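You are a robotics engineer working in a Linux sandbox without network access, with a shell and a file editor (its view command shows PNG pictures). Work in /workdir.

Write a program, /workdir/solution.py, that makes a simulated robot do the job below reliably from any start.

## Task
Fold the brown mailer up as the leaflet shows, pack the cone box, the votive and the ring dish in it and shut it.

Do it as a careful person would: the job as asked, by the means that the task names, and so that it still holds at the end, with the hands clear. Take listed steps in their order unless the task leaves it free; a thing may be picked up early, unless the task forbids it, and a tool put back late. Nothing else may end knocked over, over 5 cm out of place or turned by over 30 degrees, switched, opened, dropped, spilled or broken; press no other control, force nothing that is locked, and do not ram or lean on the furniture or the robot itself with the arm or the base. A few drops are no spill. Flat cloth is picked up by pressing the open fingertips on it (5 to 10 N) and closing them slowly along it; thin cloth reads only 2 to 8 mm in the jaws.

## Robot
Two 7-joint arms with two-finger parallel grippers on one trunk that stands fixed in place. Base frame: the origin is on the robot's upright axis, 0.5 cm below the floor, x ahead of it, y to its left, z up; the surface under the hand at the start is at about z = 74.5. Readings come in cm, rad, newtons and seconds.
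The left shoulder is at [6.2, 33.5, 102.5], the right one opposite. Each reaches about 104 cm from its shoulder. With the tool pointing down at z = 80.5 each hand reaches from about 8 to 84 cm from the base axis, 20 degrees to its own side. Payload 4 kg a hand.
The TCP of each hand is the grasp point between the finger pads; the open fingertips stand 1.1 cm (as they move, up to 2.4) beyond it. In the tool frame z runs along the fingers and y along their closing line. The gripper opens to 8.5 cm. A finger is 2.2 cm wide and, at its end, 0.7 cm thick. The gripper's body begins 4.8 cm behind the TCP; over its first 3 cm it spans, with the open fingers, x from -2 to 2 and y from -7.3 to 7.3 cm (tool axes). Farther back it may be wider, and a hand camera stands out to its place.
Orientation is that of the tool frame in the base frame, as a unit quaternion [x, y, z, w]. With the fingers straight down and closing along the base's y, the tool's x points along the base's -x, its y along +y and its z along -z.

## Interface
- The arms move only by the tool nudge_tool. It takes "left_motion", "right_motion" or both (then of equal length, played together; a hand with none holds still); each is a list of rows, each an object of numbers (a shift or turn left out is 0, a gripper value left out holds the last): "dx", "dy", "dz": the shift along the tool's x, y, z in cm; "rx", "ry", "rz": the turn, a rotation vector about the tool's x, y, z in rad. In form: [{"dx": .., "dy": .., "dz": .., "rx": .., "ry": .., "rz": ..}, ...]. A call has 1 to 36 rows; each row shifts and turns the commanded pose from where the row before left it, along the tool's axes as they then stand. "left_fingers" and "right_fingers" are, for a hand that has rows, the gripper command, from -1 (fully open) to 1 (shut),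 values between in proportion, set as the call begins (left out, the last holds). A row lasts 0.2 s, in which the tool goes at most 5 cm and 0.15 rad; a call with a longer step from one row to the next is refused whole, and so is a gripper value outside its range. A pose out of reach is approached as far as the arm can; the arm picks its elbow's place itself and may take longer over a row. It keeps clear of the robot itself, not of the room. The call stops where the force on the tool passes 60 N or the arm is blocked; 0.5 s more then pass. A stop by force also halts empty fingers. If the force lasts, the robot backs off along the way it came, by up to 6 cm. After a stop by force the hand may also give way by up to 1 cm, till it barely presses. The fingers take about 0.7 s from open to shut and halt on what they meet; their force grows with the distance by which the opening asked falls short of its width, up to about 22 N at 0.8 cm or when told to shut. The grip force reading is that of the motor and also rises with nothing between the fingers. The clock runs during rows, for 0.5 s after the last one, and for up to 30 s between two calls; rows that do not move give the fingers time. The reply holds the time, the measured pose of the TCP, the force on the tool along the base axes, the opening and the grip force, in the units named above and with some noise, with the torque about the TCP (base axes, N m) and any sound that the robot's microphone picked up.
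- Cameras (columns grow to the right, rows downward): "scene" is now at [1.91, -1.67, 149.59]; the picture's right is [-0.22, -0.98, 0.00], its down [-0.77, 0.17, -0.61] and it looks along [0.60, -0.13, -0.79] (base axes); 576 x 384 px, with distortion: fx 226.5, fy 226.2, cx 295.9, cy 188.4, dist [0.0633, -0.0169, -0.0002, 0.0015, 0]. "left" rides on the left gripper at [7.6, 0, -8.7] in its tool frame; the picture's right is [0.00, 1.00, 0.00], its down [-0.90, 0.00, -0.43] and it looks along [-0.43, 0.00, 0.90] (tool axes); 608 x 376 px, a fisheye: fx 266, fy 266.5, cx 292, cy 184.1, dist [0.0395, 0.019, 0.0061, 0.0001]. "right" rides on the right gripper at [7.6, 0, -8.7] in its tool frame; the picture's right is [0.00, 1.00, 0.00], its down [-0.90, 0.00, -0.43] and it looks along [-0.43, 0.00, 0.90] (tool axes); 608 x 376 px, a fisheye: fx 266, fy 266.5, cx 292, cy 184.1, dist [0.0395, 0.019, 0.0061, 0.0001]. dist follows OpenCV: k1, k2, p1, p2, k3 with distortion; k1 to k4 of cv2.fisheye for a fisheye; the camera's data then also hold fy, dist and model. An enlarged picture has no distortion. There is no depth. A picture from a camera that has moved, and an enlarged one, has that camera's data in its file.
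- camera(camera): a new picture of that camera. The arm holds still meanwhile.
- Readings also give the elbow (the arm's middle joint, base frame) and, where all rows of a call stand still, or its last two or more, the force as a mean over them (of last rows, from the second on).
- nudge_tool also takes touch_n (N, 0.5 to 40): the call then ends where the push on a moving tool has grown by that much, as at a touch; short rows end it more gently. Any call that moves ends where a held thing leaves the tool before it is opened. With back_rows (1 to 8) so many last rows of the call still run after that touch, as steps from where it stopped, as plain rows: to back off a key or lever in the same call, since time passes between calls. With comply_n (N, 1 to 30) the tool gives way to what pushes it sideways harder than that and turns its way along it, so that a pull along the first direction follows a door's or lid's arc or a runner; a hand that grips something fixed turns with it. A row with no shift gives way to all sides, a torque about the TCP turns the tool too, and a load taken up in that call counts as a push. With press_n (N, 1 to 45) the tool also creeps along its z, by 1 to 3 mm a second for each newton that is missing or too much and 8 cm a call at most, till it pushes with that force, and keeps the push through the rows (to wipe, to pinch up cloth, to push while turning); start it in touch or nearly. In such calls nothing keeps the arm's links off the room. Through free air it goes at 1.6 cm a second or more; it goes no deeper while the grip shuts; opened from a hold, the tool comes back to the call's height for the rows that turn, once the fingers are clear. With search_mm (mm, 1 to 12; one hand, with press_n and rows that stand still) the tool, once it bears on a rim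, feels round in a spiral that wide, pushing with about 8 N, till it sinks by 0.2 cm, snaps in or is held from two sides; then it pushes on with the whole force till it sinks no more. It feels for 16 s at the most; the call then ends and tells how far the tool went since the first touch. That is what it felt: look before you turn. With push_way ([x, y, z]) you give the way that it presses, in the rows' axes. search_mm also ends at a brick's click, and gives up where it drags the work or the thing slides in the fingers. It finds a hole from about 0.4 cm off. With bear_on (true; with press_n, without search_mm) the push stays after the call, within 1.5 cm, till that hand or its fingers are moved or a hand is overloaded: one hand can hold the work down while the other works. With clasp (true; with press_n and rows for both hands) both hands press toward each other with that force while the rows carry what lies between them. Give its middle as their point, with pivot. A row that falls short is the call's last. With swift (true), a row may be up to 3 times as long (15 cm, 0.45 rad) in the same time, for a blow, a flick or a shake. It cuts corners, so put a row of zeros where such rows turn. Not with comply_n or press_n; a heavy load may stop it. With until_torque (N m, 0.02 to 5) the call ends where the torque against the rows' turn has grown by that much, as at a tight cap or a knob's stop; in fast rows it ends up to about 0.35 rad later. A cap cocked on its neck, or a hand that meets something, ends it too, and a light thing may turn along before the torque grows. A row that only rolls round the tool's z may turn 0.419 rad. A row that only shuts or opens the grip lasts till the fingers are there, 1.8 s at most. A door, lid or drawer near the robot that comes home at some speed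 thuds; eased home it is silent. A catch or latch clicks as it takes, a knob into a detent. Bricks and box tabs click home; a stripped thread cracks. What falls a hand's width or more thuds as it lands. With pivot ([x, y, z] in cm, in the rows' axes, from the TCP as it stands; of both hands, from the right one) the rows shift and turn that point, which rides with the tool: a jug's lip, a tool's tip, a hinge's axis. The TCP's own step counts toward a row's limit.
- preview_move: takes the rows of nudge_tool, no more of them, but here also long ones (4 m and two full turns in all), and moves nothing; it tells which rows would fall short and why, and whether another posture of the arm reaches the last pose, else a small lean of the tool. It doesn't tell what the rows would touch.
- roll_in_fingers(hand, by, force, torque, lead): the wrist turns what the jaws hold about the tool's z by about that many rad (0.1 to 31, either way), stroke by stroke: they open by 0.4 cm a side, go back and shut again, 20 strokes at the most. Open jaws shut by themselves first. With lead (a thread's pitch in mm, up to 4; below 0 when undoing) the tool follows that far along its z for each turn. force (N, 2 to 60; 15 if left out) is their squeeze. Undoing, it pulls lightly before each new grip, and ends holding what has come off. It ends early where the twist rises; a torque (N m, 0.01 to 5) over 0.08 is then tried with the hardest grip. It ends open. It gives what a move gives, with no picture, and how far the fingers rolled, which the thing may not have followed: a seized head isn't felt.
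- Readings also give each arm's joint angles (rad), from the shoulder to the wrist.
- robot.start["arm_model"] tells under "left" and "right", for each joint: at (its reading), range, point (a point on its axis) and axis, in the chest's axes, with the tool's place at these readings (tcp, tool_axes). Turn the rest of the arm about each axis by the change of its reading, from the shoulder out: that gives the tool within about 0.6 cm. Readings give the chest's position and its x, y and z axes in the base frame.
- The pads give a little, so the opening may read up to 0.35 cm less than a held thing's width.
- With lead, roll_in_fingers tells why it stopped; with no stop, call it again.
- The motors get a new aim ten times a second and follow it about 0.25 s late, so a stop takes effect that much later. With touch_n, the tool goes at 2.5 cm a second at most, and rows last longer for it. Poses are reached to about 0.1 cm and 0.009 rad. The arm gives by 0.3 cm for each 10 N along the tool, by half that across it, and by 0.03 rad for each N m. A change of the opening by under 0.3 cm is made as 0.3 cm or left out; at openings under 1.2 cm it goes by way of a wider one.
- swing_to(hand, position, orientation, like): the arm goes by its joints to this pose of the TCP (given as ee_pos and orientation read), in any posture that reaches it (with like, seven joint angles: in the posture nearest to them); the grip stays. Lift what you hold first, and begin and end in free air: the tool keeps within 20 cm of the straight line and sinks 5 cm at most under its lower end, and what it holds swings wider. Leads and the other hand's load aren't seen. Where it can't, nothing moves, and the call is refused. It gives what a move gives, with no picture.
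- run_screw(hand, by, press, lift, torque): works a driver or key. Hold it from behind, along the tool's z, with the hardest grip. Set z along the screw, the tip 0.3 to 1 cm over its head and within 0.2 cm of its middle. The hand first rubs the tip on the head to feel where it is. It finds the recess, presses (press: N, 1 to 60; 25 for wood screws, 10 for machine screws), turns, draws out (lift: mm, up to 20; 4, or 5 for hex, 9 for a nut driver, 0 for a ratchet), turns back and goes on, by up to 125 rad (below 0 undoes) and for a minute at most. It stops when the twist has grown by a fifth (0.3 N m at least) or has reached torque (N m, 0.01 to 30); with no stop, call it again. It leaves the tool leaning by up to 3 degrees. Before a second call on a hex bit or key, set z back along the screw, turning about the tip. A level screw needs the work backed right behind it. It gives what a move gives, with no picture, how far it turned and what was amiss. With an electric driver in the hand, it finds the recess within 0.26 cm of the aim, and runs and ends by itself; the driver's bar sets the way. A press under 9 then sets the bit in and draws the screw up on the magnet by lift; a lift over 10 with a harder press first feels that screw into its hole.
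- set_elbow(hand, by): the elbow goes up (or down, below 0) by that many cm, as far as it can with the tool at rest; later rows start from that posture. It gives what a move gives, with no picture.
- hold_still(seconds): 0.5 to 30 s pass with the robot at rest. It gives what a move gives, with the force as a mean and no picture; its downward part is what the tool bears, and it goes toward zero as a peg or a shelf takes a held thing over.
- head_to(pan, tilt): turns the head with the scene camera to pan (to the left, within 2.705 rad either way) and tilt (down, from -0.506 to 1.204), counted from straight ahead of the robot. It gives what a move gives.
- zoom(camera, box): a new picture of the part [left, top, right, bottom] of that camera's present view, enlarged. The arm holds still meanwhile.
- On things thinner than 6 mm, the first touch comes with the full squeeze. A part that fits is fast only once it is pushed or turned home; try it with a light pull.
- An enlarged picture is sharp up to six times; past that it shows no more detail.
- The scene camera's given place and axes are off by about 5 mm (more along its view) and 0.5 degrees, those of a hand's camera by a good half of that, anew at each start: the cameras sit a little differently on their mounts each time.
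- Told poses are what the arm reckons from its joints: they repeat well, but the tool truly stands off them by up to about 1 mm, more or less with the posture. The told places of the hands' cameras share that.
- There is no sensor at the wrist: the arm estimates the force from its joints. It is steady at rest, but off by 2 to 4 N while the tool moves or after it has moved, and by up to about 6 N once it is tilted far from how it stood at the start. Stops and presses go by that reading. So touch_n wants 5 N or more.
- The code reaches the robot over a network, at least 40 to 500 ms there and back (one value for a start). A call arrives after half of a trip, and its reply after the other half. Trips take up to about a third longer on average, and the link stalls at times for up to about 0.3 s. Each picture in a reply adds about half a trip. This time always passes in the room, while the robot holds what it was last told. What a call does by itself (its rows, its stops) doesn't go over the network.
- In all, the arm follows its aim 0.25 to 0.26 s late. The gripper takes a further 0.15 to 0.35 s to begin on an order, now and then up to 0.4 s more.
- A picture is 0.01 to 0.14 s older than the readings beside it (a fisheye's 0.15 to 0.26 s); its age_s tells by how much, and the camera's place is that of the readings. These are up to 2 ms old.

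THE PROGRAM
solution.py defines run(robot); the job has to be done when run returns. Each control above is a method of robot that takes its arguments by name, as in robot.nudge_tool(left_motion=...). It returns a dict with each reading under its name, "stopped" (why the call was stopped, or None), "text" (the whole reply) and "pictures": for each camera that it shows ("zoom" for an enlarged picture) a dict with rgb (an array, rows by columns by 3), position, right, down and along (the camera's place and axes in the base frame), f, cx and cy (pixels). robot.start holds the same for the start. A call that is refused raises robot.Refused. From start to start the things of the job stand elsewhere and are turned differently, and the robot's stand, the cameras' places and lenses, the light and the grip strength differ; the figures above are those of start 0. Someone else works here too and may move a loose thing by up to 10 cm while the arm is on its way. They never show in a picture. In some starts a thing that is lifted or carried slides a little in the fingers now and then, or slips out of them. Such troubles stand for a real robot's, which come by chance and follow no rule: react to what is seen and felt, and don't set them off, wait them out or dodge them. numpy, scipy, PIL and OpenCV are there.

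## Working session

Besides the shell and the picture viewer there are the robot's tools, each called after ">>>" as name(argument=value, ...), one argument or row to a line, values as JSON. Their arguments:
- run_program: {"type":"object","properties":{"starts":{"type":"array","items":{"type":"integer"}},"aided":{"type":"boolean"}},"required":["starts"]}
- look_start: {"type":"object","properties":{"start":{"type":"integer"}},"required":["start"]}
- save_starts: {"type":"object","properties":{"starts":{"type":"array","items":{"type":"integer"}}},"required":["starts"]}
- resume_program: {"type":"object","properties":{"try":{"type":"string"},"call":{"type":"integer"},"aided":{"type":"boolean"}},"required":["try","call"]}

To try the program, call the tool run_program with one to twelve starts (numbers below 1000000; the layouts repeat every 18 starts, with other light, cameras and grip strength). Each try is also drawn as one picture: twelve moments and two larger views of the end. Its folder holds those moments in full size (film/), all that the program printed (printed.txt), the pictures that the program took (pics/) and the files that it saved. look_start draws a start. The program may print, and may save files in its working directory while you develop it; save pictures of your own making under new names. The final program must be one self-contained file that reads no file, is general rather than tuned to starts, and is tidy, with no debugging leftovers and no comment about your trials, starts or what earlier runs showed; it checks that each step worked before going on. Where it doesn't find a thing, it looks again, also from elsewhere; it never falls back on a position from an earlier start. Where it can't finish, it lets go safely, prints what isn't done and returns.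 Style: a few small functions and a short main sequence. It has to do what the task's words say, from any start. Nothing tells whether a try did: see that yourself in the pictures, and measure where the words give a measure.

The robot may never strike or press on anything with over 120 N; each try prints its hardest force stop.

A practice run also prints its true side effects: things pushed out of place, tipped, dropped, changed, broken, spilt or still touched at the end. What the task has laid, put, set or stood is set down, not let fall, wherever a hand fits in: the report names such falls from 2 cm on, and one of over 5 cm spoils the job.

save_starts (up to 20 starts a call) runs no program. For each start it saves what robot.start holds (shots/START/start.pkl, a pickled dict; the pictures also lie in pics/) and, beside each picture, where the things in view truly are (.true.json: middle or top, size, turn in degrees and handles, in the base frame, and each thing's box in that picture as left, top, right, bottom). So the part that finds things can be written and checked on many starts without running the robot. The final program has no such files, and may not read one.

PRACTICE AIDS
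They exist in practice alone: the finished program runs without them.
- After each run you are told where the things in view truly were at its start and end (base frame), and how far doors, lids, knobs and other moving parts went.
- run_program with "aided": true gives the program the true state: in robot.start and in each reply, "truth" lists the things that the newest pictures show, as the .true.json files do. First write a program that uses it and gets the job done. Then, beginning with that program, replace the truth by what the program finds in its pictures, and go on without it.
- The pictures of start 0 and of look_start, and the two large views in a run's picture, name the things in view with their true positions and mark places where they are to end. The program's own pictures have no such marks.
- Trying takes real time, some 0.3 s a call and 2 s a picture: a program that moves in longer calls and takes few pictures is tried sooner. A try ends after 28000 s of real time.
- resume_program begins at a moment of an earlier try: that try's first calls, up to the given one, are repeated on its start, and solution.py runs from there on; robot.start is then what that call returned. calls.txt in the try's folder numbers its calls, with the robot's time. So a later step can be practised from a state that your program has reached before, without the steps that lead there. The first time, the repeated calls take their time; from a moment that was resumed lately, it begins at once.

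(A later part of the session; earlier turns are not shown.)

```bash
cd /workdir; ls; ls dev; cat dev/core.py
```

```text
__pycache__
dev
pics
runs
shots
solution.py
start0
tmp
b
core.py
cv.py
e1.py
e2.py
e3.py
e4.py
e5.py
e6.py
e7.py
fold.py
k
l
lib0.py
m.py
spy.py
t1.py
t2.py
t3.py
t4.py
top.py
import numpy as np
from scipy.optimize import least_squares
from scipy.spatial.transform import Rotation

X, Y, Z = np.eye(3)
SIDE = {"left": 1, "right": -1}
OTHER = {"left": "right", "right": "left"}
PAD = 2.2


class Trouble(Exception):
    """A step could not be done."""


# ---------------------------------------------------------------- geometry

def vec(*parts):
    return np.array(parts, float)


def turn(axis, degrees):
    """Rotation matrix about an axis of any length."""
    return Rotation.from_rotvec(np.radians(degrees) * np.asarray(axis) / max(np.linalg.norm(axis), 1e-9)).as_matrix()


def tool(spin, u=0.0, v=0.0):
    """Fingers down, spun about the vertical, with the wrist leaning toward u and v (degrees)."""
    return turn(np.cross(Z, [u, v, 0]), np.hypot(u, v)) @ turn(Z, spin) @ np.diag([-1.0, 1, -1])


def tip_length(gap):
    """How far the fingertips stand beyond the TCP at this opening."""
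    return np.sqrt(5.75 ** 2 - (gap / 2 - 0.57) ** 2) - 3.31


def tip_offset(axes, gap, facing=None):
    """From the TCP to the middle of the fingertips, or to their working edge that faces a given way."""
    x, y, _ = (0, 0, 0) if facing is None else np.asarray(facing) @ axes
    edge = (PAD / 2 * np.sign(x), 0) if abs(x) > abs(y) else (0, -gap / 2 * np.sign(y))
    return axes @ vec(*edge, tip_length(gap))


def tips_at(point, axes, gap=0.0, facing=None):
    return np.asarray(point, float) - tip_offset(axes, gap, facing), axes


def arm_shape(model, joints):
    """Points and axes of the joints, and the tool's pose, in the chest's axes."""
    R, t, points, axes = np.eye(3), np.zeros(3), [], []
    for point, axis, angle in zip(np.array(model["point"]), np.array(model["axis"]), joints - np.array(model["at"])):
        points.append(R @ point + t)
        axes.append(R @ axis)
        R = R @ turn(axis, np.degrees(angle))
        t = points[-1] - R @ point
    return np.array(points), np.array(axes), R @ model["tcp"] + t, R @ np.array(model["tool_axes"]).T


def solve_arm(model, position, orientation, joints):
    """Joint angles near `joints`, the third one kept, that give a pose in the chest's axes; None if there are none."""
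    joints, free = np.array(joints, float), [0, 1, 3, 4, 5, 6]
    for _ in range(40):
        points, axes, tcp, R = arm_shape(model, joints)
        miss = np.r_[(position - tcp) / 30, Rotation.from_matrix(orientation @ R.T).as_rotvec()]
        if np.linalg.norm(miss) < 2e-3:
            return joints
        J = np.hstack([np.cross(axes, tcp - points) / 30, axes])[free].T
        step = J.T @ np.linalg.solve(J @ J.T + 1e-3 * np.eye(6), miss)
        joints[free] += step * min(1, 0.5 / np.abs(step).max())
    return None


# ---------------------------------------------------------------- motion

class Rig:
    """The robot, driven in the mailer's frame: u toward the lid, v to the left, z up from the table."""

    def __init__(self, robot):
        self.robot, self.state = robot, robot.start
        self.model = robot.start["arm_model"]
        self.origin, self.axes = np.zeros(3), np.eye(3)
        self.aim = {hand: self.reading(hand) for hand in SIDE}
        self.holder = None

    def reading(self, hand):
        return vec(*self.state[hand + "_ee_pos"]), Rotation.from_quat(self.state[hand + "_orientation"]).as_matrix()

    def to_base(self, pose):
        return self.origin + self.axes @ pose[0], self.axes @ pose[1]

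    def to_frame(self, pose):
        return self.axes.T @ (pose[0] - self.origin), self.axes.T @ pose[1]

    def pose(self, hand):
        return self.to_frame(self.reading(hand))

    def gap(self, hand):
        return self.state[hand + "_gripper_width"]

    def tip(self, hand, facing=None):
        position, axes = self.pose(hand)
        return position + tip_offset(axes, self.gap(hand), facing)

    def force(self, hand):
        return self.axes.T @ self.state[hand + "_contact_force"]

    def ride(self, hand):
        """From now on the frame goes along with this hand, which holds the mailer."""
        self.holder = hand and (hand, self.tip(hand), self.pose(hand)[1][:, 1])

    def take(self, reply):
        self.state = reply
        if self.holder:
            hand, tip, across = self.holder
            self.axes = self.axes @ turn(Z, np.degrees(np.arcsin(np.cross(across, self.pose(hand)[1][:, 1])[2])))
            self.origin[:2] += (self.axes @ (self.tip(hand) - tip))[:2]

    def steps(self, paths, step):
        """The hands' paths as equally many poses in the base frame, each within a row of the one before."""
        out = {hand: [self.aim[hand]] for hand in paths}
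        for goals in zip(*paths.values()):
            legs = {}
            for hand, goal in zip(paths, goals):
                (p, R), (q, S) = out[hand][-1], self.to_base(goal)
                legs[hand] = p, R, q - p, Rotation.from_matrix(R.T @ S).as_rotvec()
            count = 1 + int(max(max(np.linalg.norm(d) / step, np.linalg.norm(r) / 0.14) for _, _, d, r in legs.values()))
            for hand, (p, R, d, r) in legs.items():
                out[hand] += [(p + d * k / count, R @ Rotation.from_rotvec(r * k / count).as_matrix()) for k in range(1, count + 1)]
        return out

    def move_both(self, paths, step=3.0, **options):
        """Runs the hands through their poses; returns why the robot stopped early, or None."""
        poses = self.steps(paths, step)
        total = len(next(iter(poses.values()))) - 1
        for first in range(0, total, 36):
            part = {hand: way[first:first + 37] for hand, way in poses.items()}
            self.take(self.robot.nudge_tool(**{hand + "_motion": rows(way) for hand, way in part.items()}, **options))
            why = "out of reach" if "out of reach" in self.state["text"] else self.state["stopped"]
            self.aim.update({hand: self.reading(hand) if why else way[-1] for hand, way in part.items()})
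            if why:
                return why
        return None

    def move(self, hand, *path, step=3.0, **options):
        why = self.move_both({hand: path}, step, **options)
        for _ in range(3):
            if why and "left the tool" in why:
                path = path[np.argmin([np.linalg.norm(p - self.pose(hand)[0]) for p, _ in path]):]
                why = self.move_both({hand: path}, step, **options)
        if why:
            raise Trouble(f"the {hand} hand was stopped: {why}")

    def touch(self, hand, way, newtons=5.0, step=0.12):
        """Feels along `way`; tells whether the hand met something."""
        position, axes = self.to_frame(self.aim[hand])
        return "force" in (self.move_both({hand: [(position + way, axes)]}, step, touch_n=newtons) or "")

    def shift(self, hand, way, **options):
        position, axes = self.to_frame(self.aim[hand])
        self.move(hand, (position + way, axes), **options)

    def grip(self, hand, gap):
        self.take(self.robot.nudge_tool(**{hand + "_motion": [{"dz": 0.0}]}, **fingers(hand, gap)))

    def bear(self, hand, newtons):
        down = self.aim[hand][1].T @ -Z
        self.take(self.robot.nudge_tool(**{hand + "_motion": [{"dz": 0.0}] * 4}, press_n=newtons, bear_on=True, push_way=down.tolist()))
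        position, axes = self.reading(hand)
        self.aim[hand] = position - 0.04 * newtons * Z, self.aim[hand][1]

    def wait(self, seconds):
        self.take(self.robot.hold_still(seconds=seconds))

    def posture(self, hand, path):
        """Joint angles at the first pose from which the whole path is run clear of the joints' ends, the elbow high."""
        model, side, chest = self.model[hand], SIDE[hand], vec(*self.state["chest position"])
        low, high = np.array(model["range"]).T
        path = [(p - chest, R) for p, R in map(self.to_base, path)]
        toward = path[0][0] - model["point"][1]
        heading, camera = np.arctan2(toward[1], toward[0]), np.arctan2(path[0][1][1, 0], path[0][1][0, 0])
        best = -np.inf, None
        for third in ((0, 0.3, -0.3, 0.6, -0.6, -0.9) if hand == "left" else (0.1, 0.4, 0.7, 1.0, 1.3)):
            way = [vec(-side * heading, 0.6, third, 1.4, 0, 1.1, side * (heading - camera))]
            for pose in path:
                way.append(None if way[-1] is None else solve_arm(model, *pose, way[-1]))
            if way[-1] is not None:
                way = np.array(way[1:])
                way[:, 6] -= 2 * np.pi * np.round(way[:, 6].mean() / (2 * np.pi))
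                score = min(0.2, np.minimum(way - low, high - way).min()) - 0.1 * abs(third)
                if score > best[0]:
                    best = score, way[0]
        if best[1] is None:
            raise Trouble(f"the {hand} arm has no posture for its next move")
        return best[1]

    def swing(self, hand, *path):
        """Swings to the first pose of a path, in a posture that suits the rest of it."""
        position, axes = self.to_base(path[0])
        self.take(self.robot.swing_to(hand=hand, position=position.tolist(), like=self.posture(hand, path).tolist(),
                                      orientation=Rotation.from_matrix(axes).as_quat().tolist()))
        self.aim[hand] = self.reading(hand)
        if self.state["stopped"]:
            raise Trouble(f"the {hand} arm was stopped: {self.state['stopped']}")


def rows(poses):
    """Rows for nudge_tool that lead from each pose to the next."""
    steps = [np.r_[R.T @ (q - p), Rotation.from_matrix(R.T @ S).as_rotvec()] for (p, R), (q, S) in zip(poses, poses[1:])]
    return [dict(zip(("dx", "dy", "dz", "rx", "ry", "rz"), step.tolist())) for step in steps]



def fingers(hand, gap):
    return {hand + "_fingers": float(1 - gap / 4.25)}
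```

```bash
cd /workdir; cat dev/fold.py; cat dev/spy.py; cat dev/t1.py; cat dev/b dev/l dev/k dev/m.py; cat dev/cv.py
```

```text
# ---------------------------------------------------------------- folding

CREASE_TIME = 5.0
HINGE_Z, WALL_U, WALL_V, EAR_V, HEIGHT, EAR = 0.15, 6.15, 9.58, 9.25, 6.11, 5.55


def outward(hand, **lean):
    """Fingers closing along u, the camera on the hand's own side."""
    return tool(180 + 90 * SIDE[hand], **lean)


def rise(rig, hand, height):
    """Draws the hand straight up until its fingertips are at this height."""
    rig.shift(hand, max(0.0, height - rig.tip(hand)[2]) * Z)
    rig.aim[hand] = rig.reading(hand)


def hold_down(rig, hand, u, v, gap, axes):
    """Pins the mailer to the table with two fingertips."""
    over, near = (tips_at((u, v, z), axes, gap) for z in (11, 1.4))
    rig.grip(hand, gap)
    rig.swing(hand, over, near)
    rig.move(hand, near)
    if not rig.touch(hand, -1.5 * Z):
        raise Trouble("the mailer's floor was not felt")
    rig.bear(hand, 40)
    rig.ride(hand)


def on_flap(hinge, out, degrees, radius):
    """A point on the back of a flap that is raised by this angle."""
    a = np.radians(degrees)
    return hinge + radius * (np.cos(a) * out + np.sin(a) * Z) + HINGE_Z * (np.sin(a) * out - np.cos(a) * Z)


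def pry(rig, hand, hinge, out, length, axes, newtons):
    """Lifts a flat flap by its edge with the side of the shut fingers, so that it stays partly up."""
    def finger(degrees, off, up=0.0):
        return tips_at(on_flap(hinge, out, degrees, length) + off * out + up * Z, axes, 0, -out)

    rig.grip(hand, 0)
    rig.swing(hand, finger(0, 0.9, 10), finger(0, 0), finger(160, 0))
    rig.move(hand, finger(0, 0.9, 0.7))
    idle = rig.force(hand)
    rig.touch(hand, -1.3 * Z)
    table, bite = rig.tip(hand)[2], 0.15
    rig.move(hand, finger(0, 0.7, table + 0.06), finger(0, -bite, table + 0.06), step=0.15)
    length = (rig.tip(hand, -out) - hinge) @ out
    rig.move(hand, finger(0, 0.15, table + 0.06), finger(0, 0.1, table - 0.12), finger(0, -bite, table - 0.08), step=0.1)
    for _ in range(8):
        missing = newtons - (rig.force(hand) - idle) @ out
        log('  edge %.2f z %.2f bite %.2f missing %.1f' % ((rig.tip(hand, -out) - hinge) @ out - length, rig.tip(hand)[2] - table, bite, missing))
        if missing < 1.5:
            break
        bite += min(0.5, missing / 20)
        rig.move(hand, finger(0, -bite, table - 0.05), step=0.1)
    rig.move(hand, *[finger(a, -bite - 0.35 * min(1, a / 15), table) for a in 52 * np.linspace(0.1, 1, 20) ** 2])
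    rig.wait(1.5)
    rig.move(hand, finger(42, 1.3), finger(20, 1.2))


def behind(hinge, out, length, axes, degrees):
    """The shut fingers pushing on the back of a flap that is raised by this angle."""
    if degrees < 90:
        point = on_flap(hinge, out, degrees, length - 0.25) - np.interp(degrees, [50, 90], [1.5, 1.0]) * Z
    else:
        point = on_flap(hinge, out, degrees, length - 1.2)
    return tips_at(point, axes, 0, -out)


def crease(rig, hand, way, out):
    """Follows a flap round, holds it there till the crease has set, and lets it back."""
    rig.move(hand, (way[0][0] + 1.4 * out, way[0][1]), *way)
    rig.wait(CREASE_TIME)
    back = way[:len(way) // 3:-2]
    rig.move(hand, *back, (back[-1][0] + 1.5 * out, back[-1][1]))
    rise(rig, hand, 10)


def fold_front_wall(rig, hand):
    side, axes = SIDE[hand], tool(180)
    pry(rig, hand, vec(-WALL_U, 2.1 * side, HINGE_Z), -X, HEIGHT, axes, 18)
    hinge = vec(-WALL_U, 6.5 * side, HINGE_Z)
    crease(rig, hand, [behind(hinge, -X, HEIGHT, axes, a) for a in range(20, 143, 4)], -X)


def fold_front_ear(rig, hand):
    """Sweeps an ear of the standing front wall round into the box and creases it."""
    side = SIDE[hand]

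    def finger(degrees, z=2.0):
        a = np.radians(degrees)
        axes = tool(180, -15 * np.cos(a), 15 * side * max(0, np.sin(a)))
        return tips_at((-6.5 + 4.7 * np.sin(a), side * (EAR_V + 4.7 * np.cos(a)), z), axes)

    rig.grip(hand, 0)
    rig.swing(hand, finger(-60, 10), finger(-60), finger(140))
    rig.move(hand, finger(-60))
    for a, b in ((-60, 10), (10, 50), (50, 90), (90, 115), (115, 135)):
        rig.move(hand, *[finger(a) for a in range(a + 5, b + 1, 5)])
    rig.wait(CREASE_TIME)
    rig.move(hand, *[finger(a) for a in range(135, 40, -10)])
    rise(rig, hand, 10)
    axes = tool(180)
    rig.move(hand, *[tips_at((u, 6 * side, z), axes, 0, X) for u, z in ((-9.5, 10), (-9.5, 5), (-6.3, 5))])
    rig.shift(hand, -2.5 * X, step=0.15)
    rise(rig, hand, 10)


def fold_back_ear(rig, hand):
    side, axes = SIDE[hand], outward(hand)
    hinge = vec(8.8, side * EAR_V, HINGE_Z)
    pry(rig, hand, hinge, side * Y, EAR, axes, 6)
    crease(rig, hand, [behind(hinge, side * Y, EAR, axes, a) for a in range(20, 157, 4)], side * Y)


def clamp(rig, hand):
    """Shuts the fingers on the wall between them and presses their tips on the floor."""
    rig.touch(hand, -1.5 * Z)
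    rig.grip(hand, 0)
    rig.bear(hand, 30)
    rig.ride(hand)


def hold_wall(rig, hand, u, v, axes, top=(0, 0, 0)):
    """Holds the mailer by an upright panel, whose top may stand off its foot."""
    way = [tips_at(point, axes, 0.3) for point in (vec(u, v, 11) + top, vec(u, v, 5) + top, (u, v, 1.3))]
    rig.grip(hand, 3.5)
    rig.swing(hand, *way)
    rig.move(hand, *way)
    rig.grip(hand, 1.6)
    clamp(rig, hand)


def let_go(rig, hand, gap=None, height=12):
    if rig.holder and rig.holder[0] == hand:
        rig.ride(None)
    if gap:
        rig.move(hand, rig.pose(hand))
        rig.grip(hand, gap)
    rise(rig, hand, height)


def pry_side(rig, hand):
    side = SIDE[hand]
    pry(rig, hand, vec(-0.5, side * (WALL_V + 6.3), HINGE_Z), side * Y, 6.27, tool(270), 10)
    rise(rig, hand, 10)


def raise_back_wall(rig, hand):
    """Takes the back wall by the corner of its ear and stands it up."""
    def grasp(degrees):
        point = vec(WALL_U, SIDE[hand] * EAR_V, HINGE_Z) + turn(Y, -degrees) @ vec(3.8, 0, 5.0)
        axes = tool(0, u=15 - degrees / 4.5)
        return tips_at(point + 0.6 * axes[:, 2], axes)

    over = grasp(0)[0] + 6 * Z, grasp(0)[1]
    rig.grip(hand, 3)
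    rig.swing(hand, over, grasp(0), grasp(90))
    rig.move(hand, grasp(0))
    rig.grip(hand, 0)
    for b in (0,22,44,66): rig.move(hand, *[grasp(a) for a in range(b+2, b+23, 2)])
    rig.touch(hand, vec(-0.8, 0, -1.2), 8)
    rig.shift(hand, vec(0.4, 0, 0.5))


def roll_side(rig, hand):
    """Stands a side's outer wall up, rolls its inner wall over the ears and holds the two together."""
    side = SIDE[hand]
    hinge = vec(0, side * WALL_V, HINGE_Z)
    arc = [behind(hinge, side * Y, np.interp(a, [70, 100], [12.57, 11.7]), tool(270), a) for a in range(10, 107, 4)]
    start = arc[0][0] + 1.4 * side * Y, arc[0][1]
    rig.grip(hand, 0)
    rig.swing(hand, (start[0] + 10 * Z, start[1]), *arc[::6])
    rig.move(hand, start, *arc)
    rig.wait(CREASE_TIME)
    rig.move(hand, *arc[:-10:-3])
    rise(rig, hand, 14)

    def finger(v, z, gap, u=-2.5, lean=0):
        return tips_at((u, side * v, z), tool(0, u=lean), gap, side * Y)

    way = [finger(v, z, 5.8) for v, z in ((19, 14), (19, 8.2), (11, 7.8), (8, 7.6), (6.2, 7.2), (5.7, 6.3), (5.7, 5.3))]
    rig.grip(hand, 5.8)
    rig.swing(hand, *way, finger(8.7, 1.5, 1, -3.3, -8))
    for p in way[1:]: rig.move(hand, p, step=0.7)
    for v, z, gap in ((5.6, 5.0, 4.2), (5.6, 3.4, 4.2), (6.6, 2.2, 3.2), (7.6, 1.5, 2.2), (8.3, 1.5, 1.5)):
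        rig.move(hand, finger(v, z, gap), step=0.7, **fingers(hand, gap))
    rig.move(hand, finger(8.4, 1.3, 1.5, -3.3, -8), step=0.4)
    rig.grip(hand, 1.0)


def press_side(rig, hand):
    """Presses on top of the wall that the other hand holds together, till its tabs click into the floor."""
    side = -SIDE[hand]
    axes = tool(25 * side, v=-28 * side)
    way = [tips_at((u, side * v, z), axes) for u, v, z in ((0, 0, 11), (2.6, 7, 8.5), (2.6, 9.2, 7.3))]
    rig.grip(hand, 0)
    rig.swing(hand, *way)
    rig.move(hand, *way)
    rig.touch(hand, -1.2 * Z)
    for _ in range(12):
        if "click" in rig.state["text"] or rig.force(hand)[2] > 50:
            break
        rig.shift(hand, 0.35 * (axes[:, 2] - Z) / 2, step=0.2)
    rig.move(hand, way[2], way[1], way[0])
ARM_MODEL={'left': {'at': [0.35064, 0.42167, -0.35605, 1.3467, 0.14504, 1.39871, 2.43945], 'range': [[-3.05433, 3.05433], [-2.19911, 2.19911], [-3.05433, 3.05433], [0.03491, 2.53073], [-3.05433, 3.05433], [-2.04204, 2.04204], [-3.05433, 3.05433]], 'point': [[6.0, 33.0, -12.84], [6.18, 33.5, 0.0], [14.49, 31.15, 19.2], [22.18, 27.7, 38.48], [37.45, 13.93, 35.0], [45.41, 7.17, 33.19], [45.39, 7.15, 16.44]], 'axis': [[0.0, 0.0, -1.0], [0.3435, 0.9391, 0.0], [0.3844, -0.1406, 0.9124], [0.6207, 0.771, -0.1427], [0.7517, -0.6369, -0.1712], [0.6464, 0.763, -0.0003], [-0.0003, -0.0002, -1.0]], 'slides': [False, False, False, False, False, False, False], 'tcp': [45.39, 7.15, 2.24], 'tool_axes': [[-1.0, 0.0007, 0.0003], [0.0007, 1.0, -0.0002], [-0.0003, -0.0002, -1.0]]}, 'right': {'at': [0.63862, 0.41801, 1.27444, 1.50325, -0.39811, 1.51599, -2.50961], 'range': [[-3.05433, 3.05433], [-2.19911, 2.19911], [-3.05433, 3.05433], [0.03491, 2.53073], [-3.05433, 3.05433], [-2.04204, 2.04204], [-3.05433, 3.05433]], 'point':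 [[6.0, -33.0, -12.84], [6.32, -33.43, 0.0], [13.56, -28.85, 19.23], [20.75, -23.28, 38.2], [37.86, -35.12, 36.77], [46.39, -41.37, 36.17], [46.37, -41.35, 19.43]], 'axis': [[0.0, 0.0, 1.0], [-0.5961, 0.8029, 0.0], [-0.326, -0.242, -0.9139], [0.5277, 0.7555, -0.3883], [-0.8046, 0.5911, 0.0567], [0.592, 0.8059, -0.0013], [0.0023, 0.0, 1.0]], 'slides': [False, False, False, False, False, False, False], 'tcp': [46.33, -41.35, 5.22], 'tool_axes': [[-1.0, 0.0016, 0.0023], [0.0016, 1.0, 0.0], [-0.0023, 0.0, -1.0]]}}
import sys, time, traceback, json
np.set_printoptions(precision=2, suppress=True, linewidth=200)
LOG = open('log.txt', 'w'); JL = open('joints.txt', 'w')
def log(*a): print(*a, file=LOG, flush=True)
def f1(v, n=1): return ','.join(f'{x:.{n}f}'.replace('-0.0','0.0') if n==1 else f'{x:.{n}f}' for x in v)
class Spy:
    def __init__(s, robot, n=0):
        s._r = robot; s.start = dict(robot.start); s.start.setdefault('arm_model', ARM_MODEL); s.Refused = robot.Refused; s.n = n; s.rig = None
        s.T = {t['name']: t for t in s.start.get('truth') or []}; s.shown = {}; s.scene = s.start['pictures'].get('scene')
        if 'left_ee_pos' not in s.start: s.start.update(s.hold_still(seconds=0.5))
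    def __getattr__(s, name):
        def call(**k):
            fr = [f for f in traceback.extract_stack() if f.name not in ('call','move','move_both','touch','shift','grip','bear','wait','swing','<lambda>')][-1]
            try: r = getattr(s._r, name)(**k)
            except s.Refused as e:
                log('REFUSED', name, fr.name, str(e)[:300]); raise
            s.n += 1
            now = {t['name']: t for t in r.get('truth') or []}; s.T.update(now)
            if 'left_ee_pos' in r and s.rig:
                g = s.rig; old = g.state; g.state = r
                hs = [h for h in SIDE if h + '_motion' in k or k.get('hand') == h] or list(SIDE)
                A = {''.join(w[0] for w in n[13:].split()): round(t['now']) for n, t in sorted(now.items()) if 'now' in t}
                m = now.get('brown mailer')
                if m: A['M'] = f1(np.round(g.axes.T @ (np.array(m['centre']) - g.origin) * 4) / 4) + f"y{round(m['yaw'] + 90 - np.degrees(np.arctan2(g.axes[1,0], g.axes[0,0])))}t{m['tilt']}"
                ch = {a: b for a, b in A.items() if s.shown.get(a, 0) != b}; s.shown.update(A)
                tag = {'nudge_tool': 'T' if 'touch_n' in k else 'P' if 'press_n' in k else 'G' if any(h + '_fingers' in k for h in SIDE) else '', 'swing_to': 'S', 'hold_still': 'W'}.get(name, name)
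                log(f"{s.n} {fr.name} {tag}", *[f"{h[0]}[{f1(g.tip(h))}]w{g.gap(h):.2f} F[{f1(g.force(h),0)}]" for h in hs], *[f'{a}={b}' for a, b in ch.items()])
                print(s.n, fr.name, tag, *[f"{h[0]} {f1(r[h+'_joint angles'],2)} e {f1(r[h+'_elbow'],0)}" for h in SIDE], file=JL, flush=True)
                g.state = old
                extra = [l for l in r['text'].split('\n') if not l.startswith(('time_s', 'left_', 'right_', 'chest', 'head', 'left joints', 'right joints', 'truth', 'stops so far', 'hardest press')) and 'changed by as much' not in l and 'mean' not in l]
                if extra: log('   !', ' | '.join(extra)[:220])
            return r
        return call
def true_frame(g):
    T = g.robot.T; m = T['brown mailer']; c = np.array(m['centre'], float); a = m['yaw'] + 90
    g.origin = vec(c[0], c[1], T['votive']['foot_top_z'][0] if not g.origin[2] else g.origin[2]); g.axes = turn(Z, a)
def begin(robot, n=0):
    spy = Spy(robot, n); g = Rig(spy); spy.rig = g
    if spy.T: true_frame(g)
    return g
def shot(g, at=(0, 0, 3), half=20):
    s = g.robot
    if s.scene is None: s.scene = s.camera(camera='scene')['pictures']['scene']
    c = s.scene; d = g.origin + g.axes @ np.array(at, float) - c['position']; zc = d @ c['along']
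    x, y, w = c['cx'] + c['f'] * (d @ c['right']) / zc, c['cy'] + c['f'] * (d @ c['down']) / zc, c['f'] * half / zc
    s.zoom(camera='scene', box=[int(x - w), int(y - w / 1.5), int(x + w), int(y + w / 1.5)])
def run(robot):
    g = begin(robot, N0)
    try: trial(g)
    except Exception: log(traceback.format_exc()[-700:])
def trial(g):
    for hand in SIDE:
        other=OTHER[hand]
        hold_down(g, other, 7.5, -1.5*SIDE[hand], 8, outward(other, v=-20*SIDE[hand]))
        if hand=='left': fold_front_wall(g,'left')
        fold_front_ear(g, hand)
        fold_back_ear(g,hand)
        pry_side(g,hand)
        let_go(g,other)
        if hand=='left': g.move('right',tips_at((5,-18,14),outward('right')))
        g.wait(0.5); true_frame(g)
    hold_wall(g,'left',-WALL_U,3,outward('left',v=15),(-1,0,0))
    raise_back_wall(g,'right')
    let_go(g,'left',3.5)
    hold_wall(g,'left',1.9,EAR_V,tool(0))
    let_go(g,'right',3.5)
    for hand in ('right','left'):
        roll_side(g,hand)
        let_go(g,OTHER[hand],3)
        press_side(g,OTHER[hand])
        clamp(g,hand)
    shot(g)
#!/bin/bash
# b trial [first call number]
cd /workdir; { cat dev/core.py dev/fold.py dev/see.py dev/main.py dev/spy.py dev/$1.py 2>/dev/null; echo; echo "N0=${2:-0}"; } > solution.py; python3 -m py_compile solution.py
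#!/bin/bash
# l [run[_start]]
if [ -z "$1" ]; then n=$(ls /workdir/runs | cut -d_ -f1 | sort -n | tail -1); else n=$(printf %03d $((10#$1))); fi
for d in /workdir/runs/${n}_start${2:-*}; do echo $d; cat $d/log.txt; done
#!/bin/bash
/workdir/dev/l "$@" | grep -E '=|^ |Trouble|REF|Error|runs/' | grep -v -E '^ +(File|~|\^|try:|raise)' | cut -c1-210
#!/usr/bin/env python3
"""montage: m.py [run] [first:last] [cols] [scale]"""
import sys,glob,os
from PIL import Image,ImageDraw
a=sys.argv[1:]+['']*4
runs=sorted(glob.glob('/workdir/runs/*'),key=lambda s:int(os.path.basename(s).split('_')[0]))
d=runs[-1] if a[0] in ('','-') else [r for r in runs if int(os.path.basename(r).split('_')[0])==int(a[0])][0]
fs=[f for f in sorted(glob.glob(d+'/pics/*.png')) if not os.path.basename(f).startswith('000_')]
if a[1] not in ('','-'):
    if ':' in a[1]: fs=eval('fs[%s]'%a[1])
    else: fs=[fs[int(k)] for k in a[1].split(',')]
cols=int(a[2] or min(3,len(fs))); sc=float(a[3] or 1)
w,h=int(592*sc),int(384*sc)
W=Image.new('RGB',(w*cols,h*((len(fs)+cols-1)//cols)))
for k,f in enumerate(fs):
    im=Image.open(f).convert('RGB'); im=im.resize((int(im.width*sc),int(im.height*sc)),Image.LANCZOS)
    ImageDraw.Draw(im).text((3,3),os.path.basename(f)[:-4],fill=(255,255,0)); W.paste(im,(w*(k%cols),h*(k//cols)))
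W.save('/workdir/tmp/a.png'); print(d,len(fs))
import numpy as np, cv2, json
def load(f):
    c=json.load(open(f[:-4]+'.json')); c['rgb']=cv2.imread(f)[:,:,::-1].copy(); return c
def project(c,P):
    d=np.asarray(P,float)-c['position']; z=d@np.array(c['along']); x=d@np.array(c['right'])/z; y=d@np.array(c['down'])/z
    k=c.get('dist')
    if c.get('model')=='fisheye':
        r=np.hypot(x,y)+1e-9; t=np.arctan(r); s=t*(1+k[0]*t**2+k[1]*t**4+k[2]*t**6+k[3]*t**8)/r; x,y=x*s,y*s
    elif k is not None and len(k):
        r2=x*x+y*y; s=1+k[0]*r2+k[1]*r2**2+k[4]*r2**3
        x,y=x*s+2*k[2]*x*y+k[3]*(r2+2*x*x), y*s+k[2]*(r2+2*y*y)+2*k[3]*x*y
    return np.stack([c['cx']+c['f']*x,c['cy']+c.get('fy',c['f'])*y],-1)
def rectify(c,O,yaw,z,ur,vr,ppc):
    u=np.arange(ur[1],ur[0],-1/ppc); v=np.arange(vr[1],vr[0],-1/ppc); V,U=np.meshgrid(v,u); a=np.radians(yaw)
    P=np.stack([O[0]+U*np.cos(a)-V*np.sin(a),O[1]+U*np.sin(a)+V*np.cos(a),0*U+z],-1)
    m=project(c,P).astype(np.float32); return cv2.remap(c['rgb'],m[...,0],m[...,1],cv2.INTER_CUBIC)
```

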